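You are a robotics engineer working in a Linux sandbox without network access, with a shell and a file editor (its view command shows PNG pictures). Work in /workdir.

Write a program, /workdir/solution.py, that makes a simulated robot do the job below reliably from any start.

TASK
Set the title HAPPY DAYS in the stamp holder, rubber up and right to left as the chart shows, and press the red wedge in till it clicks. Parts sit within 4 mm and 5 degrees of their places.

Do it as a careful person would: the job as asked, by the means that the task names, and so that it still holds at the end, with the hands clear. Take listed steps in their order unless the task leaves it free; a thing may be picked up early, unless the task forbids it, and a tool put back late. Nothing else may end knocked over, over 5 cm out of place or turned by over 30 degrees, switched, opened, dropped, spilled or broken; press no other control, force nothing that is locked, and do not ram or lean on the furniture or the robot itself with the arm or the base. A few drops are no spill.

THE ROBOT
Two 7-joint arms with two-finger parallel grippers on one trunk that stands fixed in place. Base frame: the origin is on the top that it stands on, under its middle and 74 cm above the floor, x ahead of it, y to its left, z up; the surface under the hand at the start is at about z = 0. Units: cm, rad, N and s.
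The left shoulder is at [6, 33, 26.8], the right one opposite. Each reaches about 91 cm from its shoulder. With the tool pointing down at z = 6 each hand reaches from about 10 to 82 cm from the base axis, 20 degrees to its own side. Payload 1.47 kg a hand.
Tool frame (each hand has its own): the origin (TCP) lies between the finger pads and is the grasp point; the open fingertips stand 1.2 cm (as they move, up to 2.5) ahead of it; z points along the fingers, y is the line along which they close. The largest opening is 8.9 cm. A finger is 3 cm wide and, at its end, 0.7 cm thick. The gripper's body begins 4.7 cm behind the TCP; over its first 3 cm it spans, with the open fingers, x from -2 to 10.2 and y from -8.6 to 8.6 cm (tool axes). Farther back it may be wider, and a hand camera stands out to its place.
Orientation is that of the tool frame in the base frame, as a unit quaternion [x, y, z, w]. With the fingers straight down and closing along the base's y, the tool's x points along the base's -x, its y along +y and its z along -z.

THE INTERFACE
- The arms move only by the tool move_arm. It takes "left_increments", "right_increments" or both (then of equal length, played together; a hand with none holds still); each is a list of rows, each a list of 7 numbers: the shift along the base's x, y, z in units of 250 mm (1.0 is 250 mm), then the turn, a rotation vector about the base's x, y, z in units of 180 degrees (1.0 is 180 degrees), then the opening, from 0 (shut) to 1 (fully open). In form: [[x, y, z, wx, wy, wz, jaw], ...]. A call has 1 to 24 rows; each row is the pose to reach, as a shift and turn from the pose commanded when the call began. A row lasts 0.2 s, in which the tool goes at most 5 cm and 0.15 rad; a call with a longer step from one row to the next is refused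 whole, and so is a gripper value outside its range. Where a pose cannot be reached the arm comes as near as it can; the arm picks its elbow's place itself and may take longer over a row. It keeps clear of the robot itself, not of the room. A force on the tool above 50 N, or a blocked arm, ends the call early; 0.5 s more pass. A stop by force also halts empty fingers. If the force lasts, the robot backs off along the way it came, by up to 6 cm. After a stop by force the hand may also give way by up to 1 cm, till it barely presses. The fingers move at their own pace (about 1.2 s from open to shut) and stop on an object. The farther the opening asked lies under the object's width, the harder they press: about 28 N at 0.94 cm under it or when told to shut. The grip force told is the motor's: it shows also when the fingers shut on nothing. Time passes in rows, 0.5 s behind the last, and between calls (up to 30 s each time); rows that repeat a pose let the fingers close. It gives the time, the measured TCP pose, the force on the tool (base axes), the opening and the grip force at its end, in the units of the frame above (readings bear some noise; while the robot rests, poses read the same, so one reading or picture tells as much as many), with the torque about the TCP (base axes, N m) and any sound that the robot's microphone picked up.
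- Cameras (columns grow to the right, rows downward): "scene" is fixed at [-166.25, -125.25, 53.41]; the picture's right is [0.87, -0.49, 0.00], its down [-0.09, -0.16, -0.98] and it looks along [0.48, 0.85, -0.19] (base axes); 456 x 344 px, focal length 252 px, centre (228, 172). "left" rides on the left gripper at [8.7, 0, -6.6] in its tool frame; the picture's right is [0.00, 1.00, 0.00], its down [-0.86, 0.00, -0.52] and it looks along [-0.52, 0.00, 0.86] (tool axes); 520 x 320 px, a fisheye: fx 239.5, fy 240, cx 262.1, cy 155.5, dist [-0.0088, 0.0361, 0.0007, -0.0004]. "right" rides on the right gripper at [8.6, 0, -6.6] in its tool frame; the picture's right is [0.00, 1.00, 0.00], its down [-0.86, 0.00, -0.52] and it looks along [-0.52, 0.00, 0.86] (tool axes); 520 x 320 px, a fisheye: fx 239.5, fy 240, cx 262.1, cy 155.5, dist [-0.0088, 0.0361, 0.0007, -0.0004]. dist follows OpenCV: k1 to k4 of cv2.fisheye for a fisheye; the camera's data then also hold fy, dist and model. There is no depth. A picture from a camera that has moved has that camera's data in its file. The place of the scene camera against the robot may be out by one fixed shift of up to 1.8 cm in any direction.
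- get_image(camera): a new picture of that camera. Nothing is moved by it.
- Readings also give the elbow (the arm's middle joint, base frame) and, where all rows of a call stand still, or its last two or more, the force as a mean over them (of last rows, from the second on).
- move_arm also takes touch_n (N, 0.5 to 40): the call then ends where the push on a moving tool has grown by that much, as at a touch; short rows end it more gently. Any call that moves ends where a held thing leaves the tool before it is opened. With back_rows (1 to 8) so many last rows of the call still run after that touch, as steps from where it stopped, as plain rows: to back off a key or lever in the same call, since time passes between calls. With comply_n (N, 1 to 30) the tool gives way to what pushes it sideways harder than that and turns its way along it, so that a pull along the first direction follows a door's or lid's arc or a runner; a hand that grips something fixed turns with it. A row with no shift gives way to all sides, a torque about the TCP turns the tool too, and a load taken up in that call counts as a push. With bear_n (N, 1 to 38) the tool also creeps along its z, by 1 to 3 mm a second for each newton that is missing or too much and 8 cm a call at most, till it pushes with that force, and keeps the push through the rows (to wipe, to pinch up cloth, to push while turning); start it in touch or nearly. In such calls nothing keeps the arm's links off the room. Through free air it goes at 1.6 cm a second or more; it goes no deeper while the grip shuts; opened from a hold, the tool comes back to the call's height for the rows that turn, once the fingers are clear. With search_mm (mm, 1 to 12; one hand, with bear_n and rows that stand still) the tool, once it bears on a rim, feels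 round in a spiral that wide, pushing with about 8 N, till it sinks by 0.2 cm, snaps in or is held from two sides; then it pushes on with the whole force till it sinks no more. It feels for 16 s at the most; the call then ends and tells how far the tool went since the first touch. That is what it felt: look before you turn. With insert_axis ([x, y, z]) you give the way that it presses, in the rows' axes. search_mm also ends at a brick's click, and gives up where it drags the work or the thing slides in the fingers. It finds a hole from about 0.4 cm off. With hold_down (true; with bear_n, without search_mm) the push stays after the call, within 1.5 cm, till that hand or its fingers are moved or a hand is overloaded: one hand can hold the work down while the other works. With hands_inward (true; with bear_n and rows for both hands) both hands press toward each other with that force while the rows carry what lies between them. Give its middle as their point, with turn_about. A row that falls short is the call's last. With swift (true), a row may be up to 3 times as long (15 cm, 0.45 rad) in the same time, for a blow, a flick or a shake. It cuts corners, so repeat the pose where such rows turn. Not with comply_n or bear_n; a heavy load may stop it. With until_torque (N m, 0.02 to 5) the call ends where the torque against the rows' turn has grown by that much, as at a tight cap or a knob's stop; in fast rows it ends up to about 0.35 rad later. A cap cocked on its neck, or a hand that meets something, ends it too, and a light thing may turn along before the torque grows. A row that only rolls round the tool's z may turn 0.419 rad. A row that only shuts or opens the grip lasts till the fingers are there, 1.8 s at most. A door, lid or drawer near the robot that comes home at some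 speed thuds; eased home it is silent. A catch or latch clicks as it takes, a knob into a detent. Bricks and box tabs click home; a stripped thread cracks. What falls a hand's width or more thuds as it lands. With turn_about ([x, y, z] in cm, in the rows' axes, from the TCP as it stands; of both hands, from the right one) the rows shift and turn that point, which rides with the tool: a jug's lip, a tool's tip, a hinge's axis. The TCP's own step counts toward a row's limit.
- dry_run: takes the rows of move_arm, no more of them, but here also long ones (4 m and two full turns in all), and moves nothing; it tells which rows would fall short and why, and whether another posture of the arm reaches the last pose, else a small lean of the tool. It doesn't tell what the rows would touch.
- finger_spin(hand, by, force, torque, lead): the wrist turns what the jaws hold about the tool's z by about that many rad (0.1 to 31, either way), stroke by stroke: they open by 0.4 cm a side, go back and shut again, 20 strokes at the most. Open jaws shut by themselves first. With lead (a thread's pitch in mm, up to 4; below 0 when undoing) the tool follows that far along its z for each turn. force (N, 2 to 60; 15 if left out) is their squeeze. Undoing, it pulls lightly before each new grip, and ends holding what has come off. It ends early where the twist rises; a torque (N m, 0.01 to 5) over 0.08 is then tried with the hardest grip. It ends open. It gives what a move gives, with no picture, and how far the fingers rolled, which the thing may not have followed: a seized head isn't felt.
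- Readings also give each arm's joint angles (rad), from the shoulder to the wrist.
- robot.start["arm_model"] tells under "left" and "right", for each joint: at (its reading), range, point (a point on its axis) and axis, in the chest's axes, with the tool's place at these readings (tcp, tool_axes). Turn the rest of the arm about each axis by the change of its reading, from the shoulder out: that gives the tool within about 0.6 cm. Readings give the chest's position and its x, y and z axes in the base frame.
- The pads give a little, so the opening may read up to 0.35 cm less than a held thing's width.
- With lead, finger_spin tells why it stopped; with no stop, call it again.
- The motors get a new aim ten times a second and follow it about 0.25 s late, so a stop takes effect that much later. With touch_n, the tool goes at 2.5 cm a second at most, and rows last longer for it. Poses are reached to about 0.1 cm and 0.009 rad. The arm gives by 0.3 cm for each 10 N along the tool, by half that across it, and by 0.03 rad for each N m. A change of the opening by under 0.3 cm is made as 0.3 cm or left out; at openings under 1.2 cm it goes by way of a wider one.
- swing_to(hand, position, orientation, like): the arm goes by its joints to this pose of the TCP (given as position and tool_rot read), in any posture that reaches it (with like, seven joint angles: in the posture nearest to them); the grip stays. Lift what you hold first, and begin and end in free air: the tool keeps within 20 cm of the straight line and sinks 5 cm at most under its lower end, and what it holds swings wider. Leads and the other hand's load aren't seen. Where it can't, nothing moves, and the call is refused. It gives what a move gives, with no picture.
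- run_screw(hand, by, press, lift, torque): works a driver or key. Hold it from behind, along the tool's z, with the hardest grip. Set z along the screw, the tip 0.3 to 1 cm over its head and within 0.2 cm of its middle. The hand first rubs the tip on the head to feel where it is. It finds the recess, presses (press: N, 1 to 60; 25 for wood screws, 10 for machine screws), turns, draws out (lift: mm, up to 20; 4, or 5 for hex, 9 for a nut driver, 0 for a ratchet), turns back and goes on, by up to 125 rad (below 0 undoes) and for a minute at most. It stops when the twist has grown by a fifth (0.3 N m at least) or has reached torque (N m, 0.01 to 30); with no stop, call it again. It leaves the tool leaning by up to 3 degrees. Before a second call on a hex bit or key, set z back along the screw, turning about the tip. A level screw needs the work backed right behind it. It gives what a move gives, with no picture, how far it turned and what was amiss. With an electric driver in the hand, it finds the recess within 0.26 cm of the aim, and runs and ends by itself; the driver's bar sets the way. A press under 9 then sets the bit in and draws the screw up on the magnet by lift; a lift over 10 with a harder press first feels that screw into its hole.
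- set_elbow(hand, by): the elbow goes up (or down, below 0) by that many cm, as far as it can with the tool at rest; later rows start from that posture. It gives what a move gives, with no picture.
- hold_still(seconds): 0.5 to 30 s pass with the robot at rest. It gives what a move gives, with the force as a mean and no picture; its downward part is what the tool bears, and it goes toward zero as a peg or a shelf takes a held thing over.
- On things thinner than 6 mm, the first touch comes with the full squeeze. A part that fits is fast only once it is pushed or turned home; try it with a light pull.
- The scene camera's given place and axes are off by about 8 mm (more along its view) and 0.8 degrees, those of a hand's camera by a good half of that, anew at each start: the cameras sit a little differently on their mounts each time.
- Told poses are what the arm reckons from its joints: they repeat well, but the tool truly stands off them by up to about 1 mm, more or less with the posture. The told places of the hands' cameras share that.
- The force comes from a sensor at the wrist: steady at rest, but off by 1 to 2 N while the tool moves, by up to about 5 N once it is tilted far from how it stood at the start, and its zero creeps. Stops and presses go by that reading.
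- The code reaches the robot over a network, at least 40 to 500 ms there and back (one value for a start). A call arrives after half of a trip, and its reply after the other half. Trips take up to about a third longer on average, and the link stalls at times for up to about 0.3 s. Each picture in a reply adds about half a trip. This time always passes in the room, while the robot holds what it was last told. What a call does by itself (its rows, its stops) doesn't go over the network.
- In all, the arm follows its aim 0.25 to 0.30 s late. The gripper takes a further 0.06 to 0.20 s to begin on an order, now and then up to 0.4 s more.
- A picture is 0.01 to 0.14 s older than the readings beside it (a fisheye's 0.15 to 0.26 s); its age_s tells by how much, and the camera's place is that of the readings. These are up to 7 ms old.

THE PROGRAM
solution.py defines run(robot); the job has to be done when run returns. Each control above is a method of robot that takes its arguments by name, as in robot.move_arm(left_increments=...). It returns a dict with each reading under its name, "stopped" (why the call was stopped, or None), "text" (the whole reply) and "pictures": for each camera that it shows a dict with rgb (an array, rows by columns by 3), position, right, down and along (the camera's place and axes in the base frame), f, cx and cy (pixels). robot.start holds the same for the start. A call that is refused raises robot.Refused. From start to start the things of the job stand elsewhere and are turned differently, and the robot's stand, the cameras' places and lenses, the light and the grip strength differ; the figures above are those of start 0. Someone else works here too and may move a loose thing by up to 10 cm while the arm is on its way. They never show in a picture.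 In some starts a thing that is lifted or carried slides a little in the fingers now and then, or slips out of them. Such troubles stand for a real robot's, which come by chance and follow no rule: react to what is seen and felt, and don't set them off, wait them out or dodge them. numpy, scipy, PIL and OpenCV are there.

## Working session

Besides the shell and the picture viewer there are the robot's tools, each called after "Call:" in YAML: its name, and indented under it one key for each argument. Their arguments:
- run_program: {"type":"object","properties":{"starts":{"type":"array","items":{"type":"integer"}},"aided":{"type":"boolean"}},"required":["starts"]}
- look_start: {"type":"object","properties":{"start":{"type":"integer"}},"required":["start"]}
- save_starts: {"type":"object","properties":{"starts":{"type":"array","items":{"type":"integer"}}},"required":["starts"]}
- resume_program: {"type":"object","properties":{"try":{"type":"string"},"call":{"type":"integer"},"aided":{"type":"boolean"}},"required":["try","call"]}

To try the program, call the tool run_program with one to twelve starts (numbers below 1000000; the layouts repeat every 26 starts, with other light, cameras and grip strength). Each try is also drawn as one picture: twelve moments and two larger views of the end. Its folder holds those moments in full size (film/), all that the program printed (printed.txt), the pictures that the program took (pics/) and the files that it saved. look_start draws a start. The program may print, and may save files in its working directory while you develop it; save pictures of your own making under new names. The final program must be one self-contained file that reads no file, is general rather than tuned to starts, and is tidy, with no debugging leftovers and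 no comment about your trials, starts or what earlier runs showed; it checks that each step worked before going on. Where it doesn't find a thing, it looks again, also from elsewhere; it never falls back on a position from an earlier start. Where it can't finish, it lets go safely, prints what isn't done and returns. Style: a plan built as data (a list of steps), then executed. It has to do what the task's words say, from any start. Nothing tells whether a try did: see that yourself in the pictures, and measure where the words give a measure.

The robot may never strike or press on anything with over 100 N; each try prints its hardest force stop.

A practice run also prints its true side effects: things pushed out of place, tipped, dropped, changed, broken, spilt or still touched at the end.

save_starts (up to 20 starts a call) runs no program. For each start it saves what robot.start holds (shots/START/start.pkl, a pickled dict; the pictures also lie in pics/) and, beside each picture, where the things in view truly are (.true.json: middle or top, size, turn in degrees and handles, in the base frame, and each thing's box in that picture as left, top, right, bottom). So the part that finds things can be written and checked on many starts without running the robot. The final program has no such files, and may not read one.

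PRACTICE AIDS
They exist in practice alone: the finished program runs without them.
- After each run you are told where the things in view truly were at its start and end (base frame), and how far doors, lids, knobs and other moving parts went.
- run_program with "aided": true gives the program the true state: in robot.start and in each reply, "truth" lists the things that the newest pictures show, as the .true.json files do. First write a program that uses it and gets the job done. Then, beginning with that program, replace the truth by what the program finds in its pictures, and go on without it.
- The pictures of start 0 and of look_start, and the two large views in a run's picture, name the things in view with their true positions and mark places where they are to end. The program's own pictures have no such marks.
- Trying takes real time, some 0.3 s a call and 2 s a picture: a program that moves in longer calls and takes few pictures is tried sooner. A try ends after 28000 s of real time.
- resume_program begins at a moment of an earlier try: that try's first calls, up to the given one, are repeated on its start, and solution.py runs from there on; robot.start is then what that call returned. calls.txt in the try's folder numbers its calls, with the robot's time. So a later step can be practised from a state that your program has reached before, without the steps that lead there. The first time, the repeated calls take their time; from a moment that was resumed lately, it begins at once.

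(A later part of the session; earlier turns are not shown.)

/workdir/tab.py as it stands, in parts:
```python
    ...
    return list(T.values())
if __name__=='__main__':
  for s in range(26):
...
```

```bash
cd /workdir; mkdir -p v; python3 -c "
import cv2,pickle,numpy as np
for s in (0,):
    d=pickle.load(open(f'shots/{s}/start.pkl','rb'))
    ims=[cv2.resize(d['pictures'][c]['rgb'][::-1,::-1,::-1],None,fx=2.5,fy=2.5,interpolation=cv2.INTER_CUBIC) for c in ('left','right')]
    cv2.imwrite('v/a.png',np.vstack(ims))
    cv2.imwrite('v/b.png',cv2.resize(d['pictures']['scene']['rgb'][50:230,290:,::-1],None,fx=5,fy=5,interpolation=cv2.INTER_CUBIC))
for s in range(26):
    d=pickle.load(open(f'shots/{s}/start.pkl','rb'))
    p=d['pictures']
    print(s,d['left_position'],d['right_position'],d['chest position'],p['scene']['position'],p['scene']['f'],p['scene']['rgb'].shape,[ (p[c]['f'],p[c]['cx'],p[c]['cy'],p[c].get('model'),p[c]['rgb'].shape[:2]) for c in ('left','right')],list(p))
"
```

```text
0 [45.89, 5.9, 23.43] [36.69, -28.24, 34.07] [0.01, -0.01, 26.78] [-166.25 -125.25   53.41] 251.5 (344, 456, 3) [(239.5, 262.1, 155.5, 'fisheye', (320, 520)), (239.5, 262.1, 155.5, 'fisheye', (320, 520))] ['scene', 'right', 'left']
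1 [37.31, 27.42, 30.04] [46.29, -0.69, 33.5] [0.0, 0.02, 26.79] [-8.36  0.19 76.3 ] 182.6 (344, 456, 3) [(239.5, 262.1, 155.5, 'fisheye', (320, 520)), (239.5, 262.1, 155.5, 'fisheye', (320, 520))] ['scene', 'right', 'left']
2 [37.14, 12.45, 32.97] [43.56, -15.59, 25.73] [-0.0, 0.01, 26.79] [ -20.31 -137.75   46.27] 281.0 (344, 456, 3) [(239.5, 262.1, 155.5, 'fisheye', (320, 520)), (239.5, 262.1, 155.5, 'fisheye', (320, 520))] ['scene', 'right', 'left']
3 [25.11, 68.16, 30.96] [46.26, -0.84, 33.42] [-0.0, -0.0, 26.78] [-175.77 -105.15   51.59] 262.9 (344, 456, 3) [(239.5, 262.1, 155.5, 'fisheye', (320, 520)), (239.5, 262.1, 155.5, 'fisheye', (320, 520))] ['scene', 'right', 'left']
4 [40.73, 32.3, 30.03] [45.65, -7.7, 27.25] [0.01, 0.0, 26.81] [-170.43  -52.62  139.49] 256.2 (344, 456, 3) [(239.5, 262.1, 155.5, 'fisheye', (320, 520)), (239.5, 262.1, 155.5, 'fisheye', (320, 520))] ['scene', 'right', 'left']
5 [35.76, 29.46, 34.82] [38.83, -5.05, 27.87] [0.01, -0.01, 26.8] [-148.22  -65.02  140.71] 258.1 (344, 456, 3) [(239.5, 262.1, 155.5, 'fisheye', (320, 520)), (239.5, 262.1, 155.5, 'fisheye', (320, 520))] ['scene', 'right', 'left']
6 [42.99, 17.19, 29.84] [36.57, -14.13, 30.97] [-0.02, 0.01, 26.82] [ -35.66 -138.29   46.17] 266.5 (344, 456, 3) [(239.5, 262.1, 155.5, 'fisheye', (320, 520)), (239.5, 262.1, 155.5, 'fisheye', (320, 520))] ['scene', 'right', 'left']
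7 [36.57, 14.13, 35.75] [36.55, -14.07, 35.15] [0.0, -0.01, 26.8] [-8.6  -0.75 76.15] 206.9 (344, 456, 3) [(239.5, 262.1, 155.5, 'fisheye', (320, 520)), (239.5, 262.1, 155.5, 'fisheye', (320, 520))] ['scene', 'right', 'left']
8 [37.89, 10.17, 34.16] [38.79, -25.23, 29.54] [-0.0, -0.01, 26.8] [-8.48 -1.36 76.3 ] 192.8 (344, 456, 3) [(239.5, 262.1, 155.5, 'fisheye', (320, 520)), (239.5, 262.1, 155.5, 'fisheye', (320, 520))] ['scene', 'right', 'left']
9 [45.24, 37.65, 25.53] [46.23, -2.18, 32.64] [0.02, 0.01, 26.81] [-175.82  -68.6   120.53] 257.7 (344, 456, 3) [(239.5, 262.1, 155.5, 'fisheye', (320, 520)), (239.5, 262.1, 155.5, 'fisheye', (320, 520))] ['scene', 'right', 'left']
10 [39.33, 24.47, 28.17] [37.42, -11.39, 32.94] [-0.02, -0.01, 26.8] [-8.56 -0.99 76.2 ] 216.8 (344, 456, 3) [(239.5, 262.1, 155.5, 'fisheye', (320, 520)), (239.5, 262.1, 155.5, 'fisheye', (320, 520))] ['scene', 'right', 'left']
11 [45.87, 47.42, 35.15] [38.62, -6.44, 33.36] [0.02, -0.0, 26.81] [-167.78  -96.24   74.68] 256.9 (344, 456, 3) [(239.5, 262.1, 155.5, 'fisheye', (320, 520)), (239.5, 262.1, 155.5, 'fisheye', (320, 520))] ['scene', 'right', 'left']
12 [37.71, 40.37, 32.61] [46.23, 2.27, 27.92] [0.0, 0.01, 26.8] [-144.45  -65.67  139.12] 258.1 (344, 456, 3) [(239.5, 262.1, 155.5, 'fisheye', (320, 520)), (239.5, 262.1, 155.5, 'fisheye', (320, 520))] ['scene', 'right', 'left']
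13 [42.6, 34.41, 27.66] [46.05, -4.74, 35.16] [0.0, 0.0, 26.8] [-8.94  1.08 75.92] 184.1 (344, 456, 3) [(239.5, 262.1, 155.5, 'fisheye', (320, 520)), (239.5, 262.1, 155.5, 'fisheye', (320, 520))] ['scene', 'right', 'left']
14 [40.83, 21.7, 31.6] [44.64, -21.77, 27.04] [0.01, 0.0, 26.81] [-8.61 -1.06 76.17] 237.1 (344, 456, 3) [(239.5, 262.1, 155.5, 'fisheye', (320, 520)), (239.5, 262.1, 155.5, 'fisheye', (320, 520))] ['scene', 'right', 'left']
15 [45.53, 45.08, 28.88] [39.05, 3.43, 34.87] [0.02, -0.0, 26.79] [-125.95  -65.49  144.71] 260.5 (344, 456, 3) [(239.5, 262.1, 155.5, 'fisheye', (320, 520)), (239.5, 262.1, 155.5, 'fisheye', (320, 520))] ['scene', 'right', 'left']
16 [34.37, 18.64, 36.1] [37.93, -9.86, 32.1] [-0.01, 0.0, 26.79] [-8.8  -0.98 76.01] 218.5 (344, 456, 3) [(239.5, 262.1, 155.5, 'fisheye', (320, 520)), (239.5, 262.1, 155.5, 'fisheye', (320, 520))] ['scene', 'right', 'left']
17 [39.36, 24.37, 28.85] [49.46, -10.43, 26.27] [-0.0, -0.01, 26.79] [-8.21 -1.46 76.55] 177.5 (344, 456, 3) [(239.5, 262.1, 155.5, 'fisheye', (320, 520)), (239.5, 262.1, 155.5, 'fisheye', (320, 520))] ['scene', 'right', 'left']
18 [37.22, 12.39, 34.03] [40.25, -22.82, 30.56] [0.0, -0.01, 26.8] [ -31.63 -141.78   55.96] 271.3 (344, 456, 3) [(239.5, 262.1, 155.5, 'fisheye', (320, 520)), (239.5, 262.1, 155.5, 'fisheye', (320, 520))] ['scene', 'right', 'left']
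19 [37.99, 26.47, 33.75] [38.61, -6.54, 34.72] [-0.02, -0.01, 26.81] [-8.16 -0.92 76.52] 227.7 (344, 456, 3) [(239.5, 262.1, 155.5, 'fisheye', (320, 520)), (239.5, 262.1, 155.5, 'fisheye', (320, 520))] ['scene', 'right', 'left']
20 [39.2, 24.47, 33.76] [52.88, -7.1, 35.27] [0.01, 0.01, 26.79] [-8.46  0.36 76.23] 235.9 (344, 456, 3) [(239.5, 262.1, 155.5, 'fisheye', (320, 520)), (239.5, 262.1, 155.5, 'fisheye', (320, 520))] ['scene', 'right', 'left']
21 [40.82, 21.87, 25.61] [42.97, -17.24, 28.76] [0.01, -0.01, 26.81] [-8.61 -0.98 76.15] 174.4 (344, 456, 3) [(239.5, 262.1, 155.5, 'fisheye', (320, 520)), (239.5, 262.1, 155.5, 'fisheye', (320, 520))] ['scene', 'right', 'left']
22 [41.94, 40.0, 25.66] [49.68, 0.36, 27.32] [0.0, 0.01, 26.81] [-8.27  1.73 76.54] 178.3 (344, 456, 3) [(239.5, 262.1, 155.5, 'fisheye', (320, 520)), (239.5, 262.1, 155.5, 'fisheye', (320, 520))] ['scene', 'right', 'left']
23 [50.98, 38.31, 29.43] [52.51, -1.69, 30.12] [-0.01, -0.01, 26.79] [-153.42 -102.5    92.05] 260.8 (344, 456, 3) [(239.5, 262.1, 155.5, 'fisheye', (320, 520)), (239.5, 262.1, 155.5, 'fisheye', (320, 520))] ['scene', 'right', 'left']
24 [37.27, 40.25, 36.15] [38.87, 4.58, 33.4] [0.0, 0.01, 26.81] [-134.01  -80.58  129.07] 265.3 (344, 456, 3) [(239.5, 262.1, 155.5, 'fisheye', (320, 520)), (239.5, 262.1, 155.5, 'fisheye', (320, 520))] ['scene', 'right', 'left']
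25 [35.51, 29.66, 34.73] [38.75, -5.75, 29.36] [0.01, 0.01, 26.8] [-8.430e+00  5.000e-02  7.626e+01] 223.2 (344, 456, 3) [(239.5, 262.1, 155.5, 'fisheye', (320, 520)), (239.5, 262.1, 155.5, 'fisheye', (320, 520))] ['scene', 'right', 'left']
```

View /workdir/v/a.png

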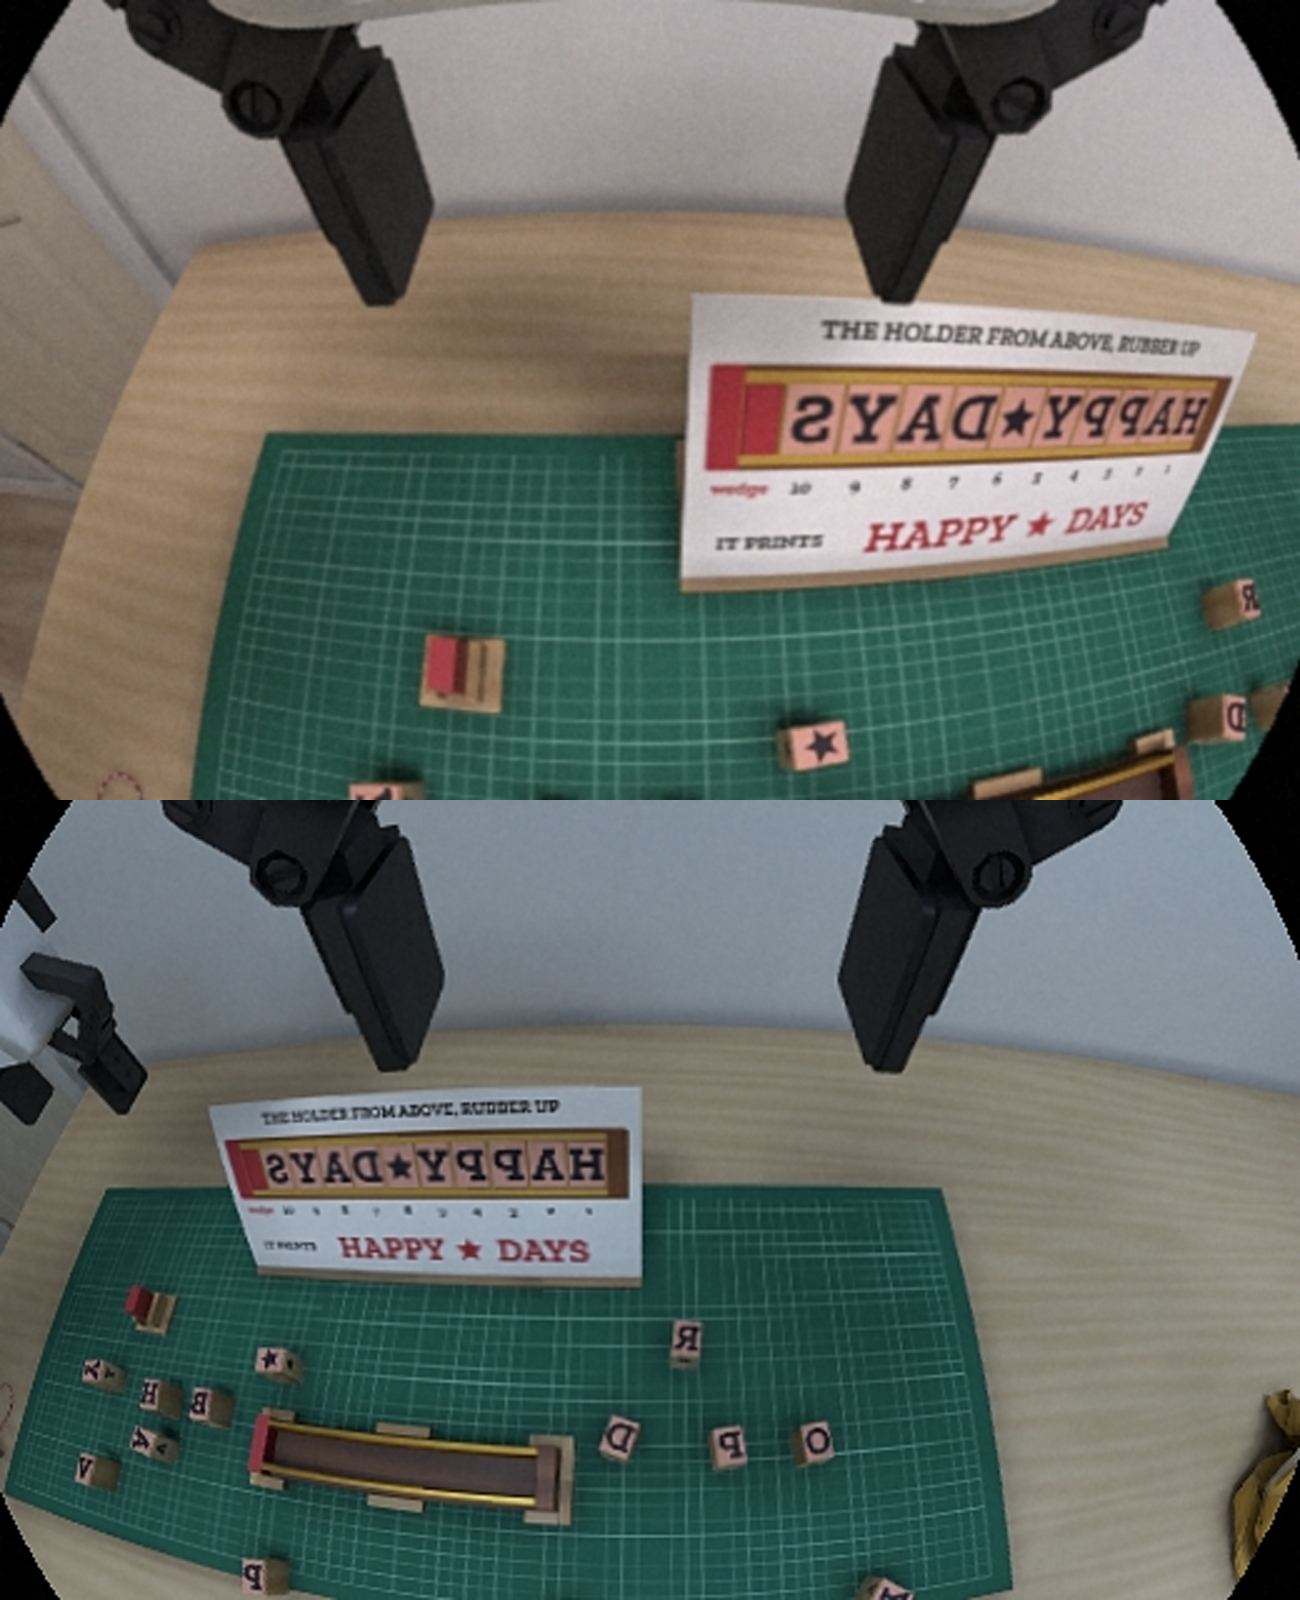

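View /workdir/v/b.png

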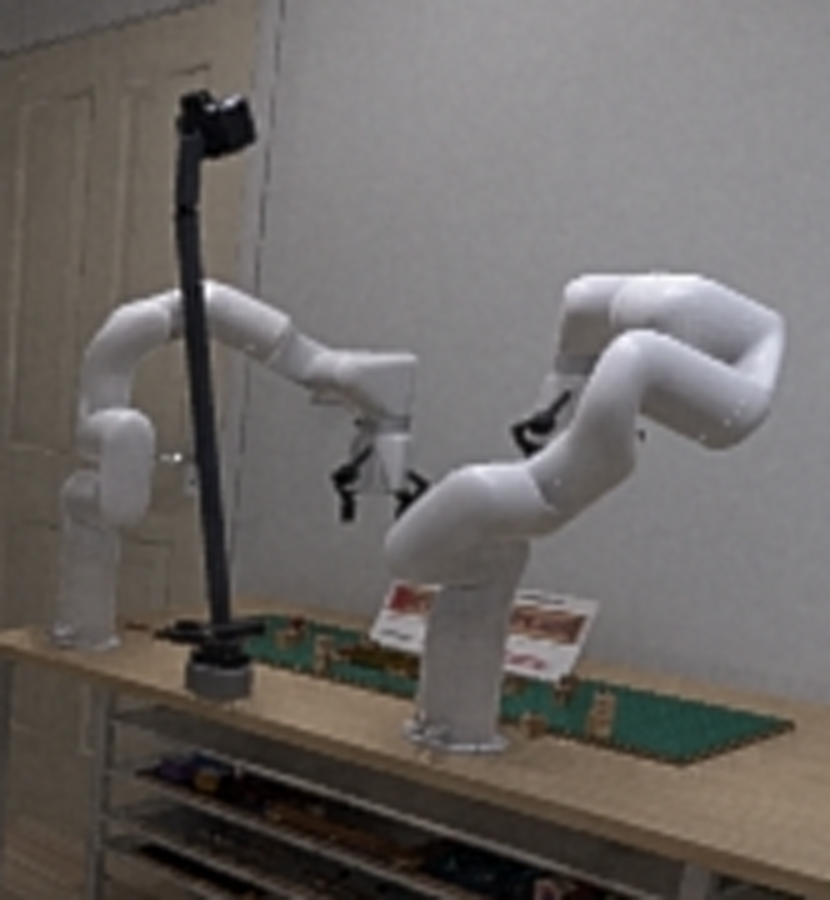

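```bash
cd /workdir; mkdir -p src; cat > src/xlib.py <<'E'
import numpy as np, pickle
from scipy.spatial.transform import Rotation as Rot
DOWN = np.diag([-1., 1., -1.])
def Rz(d): return Rot.from_euler('z', d, degrees=True).as_matrix()
def Ry(d): return Rot.from_euler('y', d, degrees=True).as_matrix()
def Rx(d): return Rot.from_euler('x', d, degrees=True).as_matrix()
def tool(yaw=0, pitch=0):
    # pitch>0: fingers swing toward the camera side (camera looks more downward)
    return Rz(yaw) @ DOWN @ Ry(pitch)
class X:
    def __init__(s, robot):
        s.r = robot; s.last = robot.start; s.jaw = {h: min(1,robot.start[h+'_width']/8.88) for h in ('left','right')}; s.shots = []
    def pose(s, h):
        return np.array(s.last[h+'_position'], float), Rot.from_quat(s.last[h+'_tool_rot']).as_matrix()
    def rows(s, h, p, R, jaw, step=4.5, rstep=0.14):
        p0, R0 = s.pose(h)
        d = np.array(p, float)-p0; w = Rot.from_matrix(R@R0.T).as_rotvec()
        n = int(max(1, np.ceil(np.linalg.norm(d)/step), np.ceil(np.linalg.norm(w)/rstep)))
        return [[*(d*k/n/25), *(w*k/n/np.pi), jaw] for k in range(1, n+1)]
    def go(s, h, p=None, R=None, jaw=None, step=4.5, **kw):
        p0, R0 = s.pose(h)
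        p = p0 if p is None else p; R = R0 if R is None else R
        if jaw is not None: s.jaw[h] = jaw
        while True:
            rows = s.rows(h, p, R, s.jaw[h], step)
            s.last = s.r.move_arm(**{h+'_increments': [[float(x) for x in r] for r in rows[:24]]}, **kw)
            if len(rows) <= 24 or s.last['stopped']: break
        return s.last
    def grip(s, h, jaw):
        s.jaw[h] = jaw
        s.last = s.r.move_arm(**{h+'_increments': [[0,0,0,0,0,0,jaw]]})
        return s.last
    def shot(s, h, tag=''):
        r = s.r.get_image(camera=h)
        p = dict(r['pictures'][h]); p['tag'] = tag; p['hand'] = h; p['tcp'] = s.pose(h); p['truth'] = r.get('truth'); p['width']=s.last[h+'_width']
        s.shots.append(p); pickle.dump(s.shots, open('shots.pkl', 'wb'))
        return p
    def view(s, h, target, dist, yaw, pitch, tag=''):
        R = tool(yaw, pitch)
        cam = np.array(target) - dist * (R @ np.array([-.517, 0, .856]))
        p = cam - R @ np.array([8.65, 0, -6.6])
        r = s.go(h, p, R)
        print(tag, np.round(p,1), r[h+'_position'], r['stopped'], r[h+'_joint angles'])
        return s.shot(h, tag)
E
cat src/xlib.py - > solution.py <<'E'
def run(robot):
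    x = X(robot)
    print(robot.start.keys(), dir(robot))
    print(robot.start['truth'])
    r=x.go('left', [35, 20, 28])
    print(r['text'], r.keys(), r['pictures'].keys())
    x.view('right', [28,-30,2], 30, 0, 25, 'ov')
    x.view('right', [28,-12,2], 30, 0, 25, 'ov')
    x.view('right', [30.5,-12,2], 17, 0, 25, 'holder')
    x.view('right', [30.5,-21,2], 14, 0, 15, 'holder')
    x.view('right', [30.5,-3,2], 14, 0, 15, 'holder')
    x.go('right', [30,-12,14], tool(90,0))
    x.view('right', [30.5,-2,2], 14, 90, 0, 'holder')
    x.view('right', [30.5,-2,2], 16, 90, -20, 'holder')
    x.go('right', [30,-30,25], tool(0,0))
    x.view('left', [28,10,2], 30, 0, 25, 'ov')
    x.view('left', [40,14.5,3], 14, 0, 0, 'wedge')
    x.view('left', [40,14.5,3], 17, 0, -25, 'wedge')
    x.go('left', [35,14,15], tool(-90,0))
    x.view('left', [40,14.5,3], 14, -90, 0, 'wedge')
    x.view('left', [30.5,-2,3], 15, -90, 0, 'holder')
    x.view('left', [30.5,-21,3], 14, -90, 0, 'holder')
    r=robot.get_image(camera='scene'); print(r['text'], r.keys())
E
```

```text
(no output)
```

Call:
run_program:
  starts: [0]
  aided: true

```text
start 0: the program ran to its end; ended at 34 s after 31 calls; force stops 0; side effects: none; picture: runs/004_start0/film.png
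truly, at the start (base frame, cm): letter h stamp middle [32.5, 9.5, 3.0], turned -86.0 degrees; letter a stamp middle [20.8, -24.0, 3.0], turned 82.0 degrees; letter p stamp middle [21.4, -3.2, 3.0], turned -83.0 degrees; letter p stamp middle [32.5, -33.5, 3.0], turned -83.0 degrees; letter y stamp middle [22.1, -43.2, 3.0], turned 146.0 degrees; star stamp middle [36.5, -1.6, 3.0], turned 5.0 degrees; letter d stamp middle [33.1, -26.8, 3.0], turned -110.0 degrees; letter a stamp middle [28.8, 9.1, 3.0], turned 171.0 degrees; letter y stamp middle [33.4, 17.2, 3.0], turned -172.0 degrees; letter s stamp middle [17.8, -37.2, 1.6], turned -110.0 degrees; red wedge middle [40.0, 14.5, 3.4], turned -90.0 degrees; wedge stand middle [40.0, 14.5, 2.3], turned -90.0 degrees; letter b stamp middle [32.5, 4.0, 3.0], turned -86.0 degrees; stamp chart middle [48.5, -12.0, 7.8], turned -90.0 degrees; green project board middle [37.0, -12.0, 1.2], turned -90.0 degrees; letter v stamp middle [25.5, 15.0, 3.0], turned -90.0 degrees
truly, at the end (base frame, cm): letter a stamp middle [20.8, -24.0, 3.0], turned 82.0 degrees; letter p stamp middle [21.4, -3.2, 3.0], turned -83.0 degrees; letter p stamp middle [32.5, -33.5, 3.0], turned -83.0 degrees; letter y stamp middle [22.1, -43.2, 3.0], turned 146.0 degrees; star stamp middle [36.5, -1.6, 3.0], turned 5.0 degrees; letter d stamp middle [33.1, -26.8, 3.0], turned -110.0 degrees; letter a stamp middle [28.8, 9.1, 3.0], turned 171.0 degrees; letter y stamp middle [33.4, 17.2, 3.0], turned -172.0 degrees; letter s stamp middle [17.8, -37.2, 1.6], turned -110.0 degrees; stamp holder middle [30.5, -12.0, 2.7], turned -90.0 degrees; green project board middle [37.0, -12.0, 1.2], turned -90.0 degrees; letter b stamp middle [32.5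, 4.0, 3.0], turned -86.0 degrees; stamp chart middle [48.5, -12.0, 7.8], turned -90.0 degrees; letter r stamp middle [39.5, -31.0, 3.0], turned -96.0 degrees; letter o stamp middle [32.5, -39.0, 3.0], turned -83.0 degrees; letter v stamp middle [25.5, 15.0, 3.0], turned -90.0 degrees
]
left_torque: [0.03, -0.07, -0.01]
left_width: 8.88
left_grasp_force: 0.1
left_joint angles: [0.278, -0.557, 0.115, 2.398, 0.065, 1.299, -2.782]
left_elbow: [-4.8, 35.39, 54.39]
right_position: [36.68, -28.24, 34.06]
right_tool_rot: [0.0, 1.0, 0.0, 0.0]
right_contact_force: [-0.2, 0.2, -0.1]
right_torque: [-0.02, -0.04, 0.0]
right_width: 8.88
right_grasp_force: 0.0
right_joint angles: [1.246, -0.846, -0.684, 2.201, -0.494, 1.648, -2.433]
right_elbow: [3.01, -52.31, 49.3]
left joints allow a turn about the tool's z of: [1.745, -5.76]
chest position: [0.01, -0.01, 26.78]
chest axes: [[1.0, 0.0001, 0.0], [-0.0001, 1.0, 0.0], [0.0, 0.0, 1.0]] dict_keys(['stopped', 'text', 'time_s', 'left_position', 'left_tool_rot', 'left_contact_force', 'left_torque', 'left_width', 'left_grasp_force', 'left_joint angles', 'left_elbow', 'right_position', 'right_tool_rot', 'right_contact_force', 'right_torque', 'right_width', 'right_grasp_force', 'right_joint angles', 'right_elbow', "left joints allow a turn about the tool's z of", 'chest position', 'chest axes', 'truth', 'pictures']) dict_keys([])
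ov [ 29.8 -30.   22.2] [29.79, -30.0, 22.18] None [1.272, -0.799, -0.962, 2.405, -0.389, 1.676, -2.492]
ov [ 29.8 -12.   22.2] [29.87, -11.98, 22.2] None [1.688, -0.414, -1.019, 2.26, -0.051, 1.438, -2.358]
holder [ 33.7 -12.    9.3] [33.77, -12.03, 9.24] None [1.705, 0.305, -1.222, 2.3, 0.506, 1.208, -2.998]
holder [ 33.3 -21.    6.8] [33.23, -21.0, 6.86] None [1.557, -0.255, -1.229, 2.628, -0.187, 0.859, -2.632]
holder [33.3 -3.   6.8] [33.3, -2.95, 6.88] None [1.758, 0.367, -1.033, 2.264, 0.592, 0.99, -2.826]
holder [30.5 -0.6  7.4] [30.45, -0.58, 7.34] None [2.615, -1.363, -1.484, 2.342, -1.358, 1.496, -2.892]
holder [30.5 -4.1  8.8] [30.58, -4.09, 8.9] None [2.155, -1.573, -1.48, 2.642, -1.525, 1.26, -3.054]
ov [29.8 10.  22.2] [29.81, 9.93, 22.26] None [0.382, -0.169, 0.206, 2.222, 0.265, 1.464, -2.644]
wedge [41.4 14.5  8.4] [41.44, 14.59, 8.35] None [0.307, 0.021, 0.169, 2.484, 0.002, 0.642, -2.669]
wedge [36.5 14.5 10.1] [36.51, 14.48, 10.09] None [0.145, -0.337, 0.457, 2.902, -0.543, 0.206, -2.014]
wedge [40.  13.1  8.4] [35.09, 13.95, 14.89] None [2.442, -2.018, -0.995, 2.433, -1.443, 2.278, -3.06]
holder [30.5 -2.9  9.2] [30.45, -2.91, 9.25] None [2.791, -1.646, -1.346, 2.227, -1.496, 1.801, -2.841]
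holder [ 30.5 -22.4   8.4] [30.58, -12.38, 8.89] None [3.061, -1.309, -1.559, 1.936, -1.328, 1.489, -2.864]
taken dict_keys(['stopped', 'text', 'taken', 'truth', 'pictures'])
```

```bash
cd /workdir; ls runs/004_start0 runs/004_start0/*/; cat runs/004_start0/calls.txt | cut -c1-250; head -c 1500 runs/004_start0/printed.txt; cat > show.py <<'E'
import cv2,pickle,sys,numpy as np
def sheet(ims,cols,out):
    h=max(i.shape[0] for i in ims); w=max(i.shape[1] for i in ims)
    rows=(len(ims)+cols-1)//cols
    S=np.zeros((rows*h,cols*w,3),np.uint8)
    for k,i in enumerate(ims):
        if i.ndim==2: i=np.dstack([i]*3)
        S[k//cols*h:k//cols*h+i.shape[0],k%cols*w:k%cols*w+i.shape[1]]=i
    cv2.imwrite(out,S)
if __name__=='__main__':
    S=pickle.load(open(sys.argv[1]+'/shots.pkl','rb'))
    idx=[int(i) for i in sys.argv[2].split(',')]; z=float(sys.argv[3]) if len(sys.argv)>3 else 2
    ims=[]
    for i in idx:
        im=cv2.resize(S[i]['rgb'][::-1,::-1,::-1],None,fx=z,fy=z,interpolation=cv2.INTER_CUBIC)
        cv2.putText(im,f"{i} {S[i].get('tag','')}",(5,20),0,.6,(0,255,255),2); ims.append(im)
    sheet(ims,int(sys.argv[4]) if len(sys.argv)>4 else 2,sys.argv[5] if len(sys.argv)>5 else 'v/a.png')
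E
python3 show.py runs/004_start0 0,1,2,3,4,7 1.8;  python3 show.py runs/004_start0 5,6,8,9,11,12 1.8 2 v/b.png
```

```text
runs/004_start0:
calls.txt
film
film.png
pics
printed.txt
shots.pkl
solution.py

runs/004_start0/film/:
00_0s.png
01_5s.png
02_5s.png
03_10s.png
04_16s.png
05_23s.png
06_23s.png
07_29s.png
08_34s.png
09_34s.png
10_34s.png
11_34s.png

runs/004_start0/pics/:
000_left.json
000_left.png
000_right.json
000_right.png
000_scene.json
000_scene.png
003_right.json
003_right.png
006_right.json
006_right.png
008_right.json
008_right.png
010_right.json
010_right.png
012_right.json
012_right.png
016_right.json
016_right.png
019_right.json
019_right.png
022_left.json
022_left.png
025_left.json
025_left.png
027_left.json
027_left.png
031_left.json
031_left.png
033_left.json
033_left.png
036_left.json
036_left.png
037_scene.json
037_scene.png
1 1.8 s move_arm
2 3.2 s move_arm
3 3.4 s get_image
4 5.1 s move_arm
5 5.2 s get_image
6 6.7 s move_arm
7 6.9 s get_image
8 8.2 s move_arm
9 8.3 s get_image
10 10.1 s move_arm
11 10.2 s get_image
12 13.4 s move_arm
13 14.7 s move_arm
14 14.8 s get_image
15 16.3 s move_arm
16 16.4 s get_image
17 19.6 s move_arm
18 21.1 s move_arm
19 21.2 s get_image
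20 22.9 s move_arm
21 23.0 s get_image
22 24.6 s move_arm
23 24.7 s get_image
24 28.7 s move_arm
25 30.3 s move_arm
26 30.5 s get_image
27 32.2 s move_arm
28 32.3 s get_image
29 33.8 s move_arm
30 34.0 s get_image
31 34.2 s get_image
dict_keys(['stopped', 'text', 'time_s', 'left_position', 'left_tool_rot', 'left_contact_force', 'left_torque', 'left_width', 'left_grasp_force', 'left_joint angles', 'left_elbow', 'right_position', 'right_tool_rot', 'right_contact_force', 'right_torque', 'right_width', 'right_grasp_force', 'right_joint angles', 'right_elbow', 'chest position', 'chest axes', 'truth', 'pictures', 'arm_model']) ['Refused', '__class__', '__delattr__', '__dict__', '__dir__', '__doc__', '__eq__', '__firstlineno__', '__format__', '__ge__', '__getattr__', '__getattribute__', '__getstate__', '__gt__', '__hash__', '__init__', '__init_subclass__', '__le__', '__lt__', '__module__', '__ne__', '__new__', '__reduce__', '__reduce_ex__', '__repr__', '__setattr__', '__sizeof__', '__static_attributes__', '__str__', '__subclasshook__', '__weakref__', '_answer', '_n', 'start']
[{'name': 'letter h stamp', 'centre': [32.5, 9.5, 3.0], 'size': [1.8, 2.4, 3.3], 'yaw': -86.0, 'tilt': 0, 'foot_top_z': [1.4, 4.7]}, {'name': 'letter a stamp', 'centre': [20.8, -24.0, 3.0], 'size': [1.8, 2.4, 3.3], 'yaw': 82.0, 'tilt': 0, 'foot_top_z': [1.4, 4.7]}, {'name': 'letter p stamp', 'centre': [21.4, -3.2, 3.0], 'size': [1.8, 2.4, 3.3], 'yaw': -83.0, 'tilt': 0, 'foot_top_z': [1.4, 4.7]}, {'name': 'letter p stamp', 'centre': [32.5, -33.5, 3.0], 'size': [1.8, 2.4, 3.3], 'yaw': -83.0, 'tilt': 0, 'foot_top_z': [1.4, 4.7]}, {'name': 'letter y stamp', 'centre': [22.1, -43.2, 3.0], 'size': [1.8, 2.4, 3.3], 'yaw': 146.0, 'tilt': 0, 'foot_to
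```

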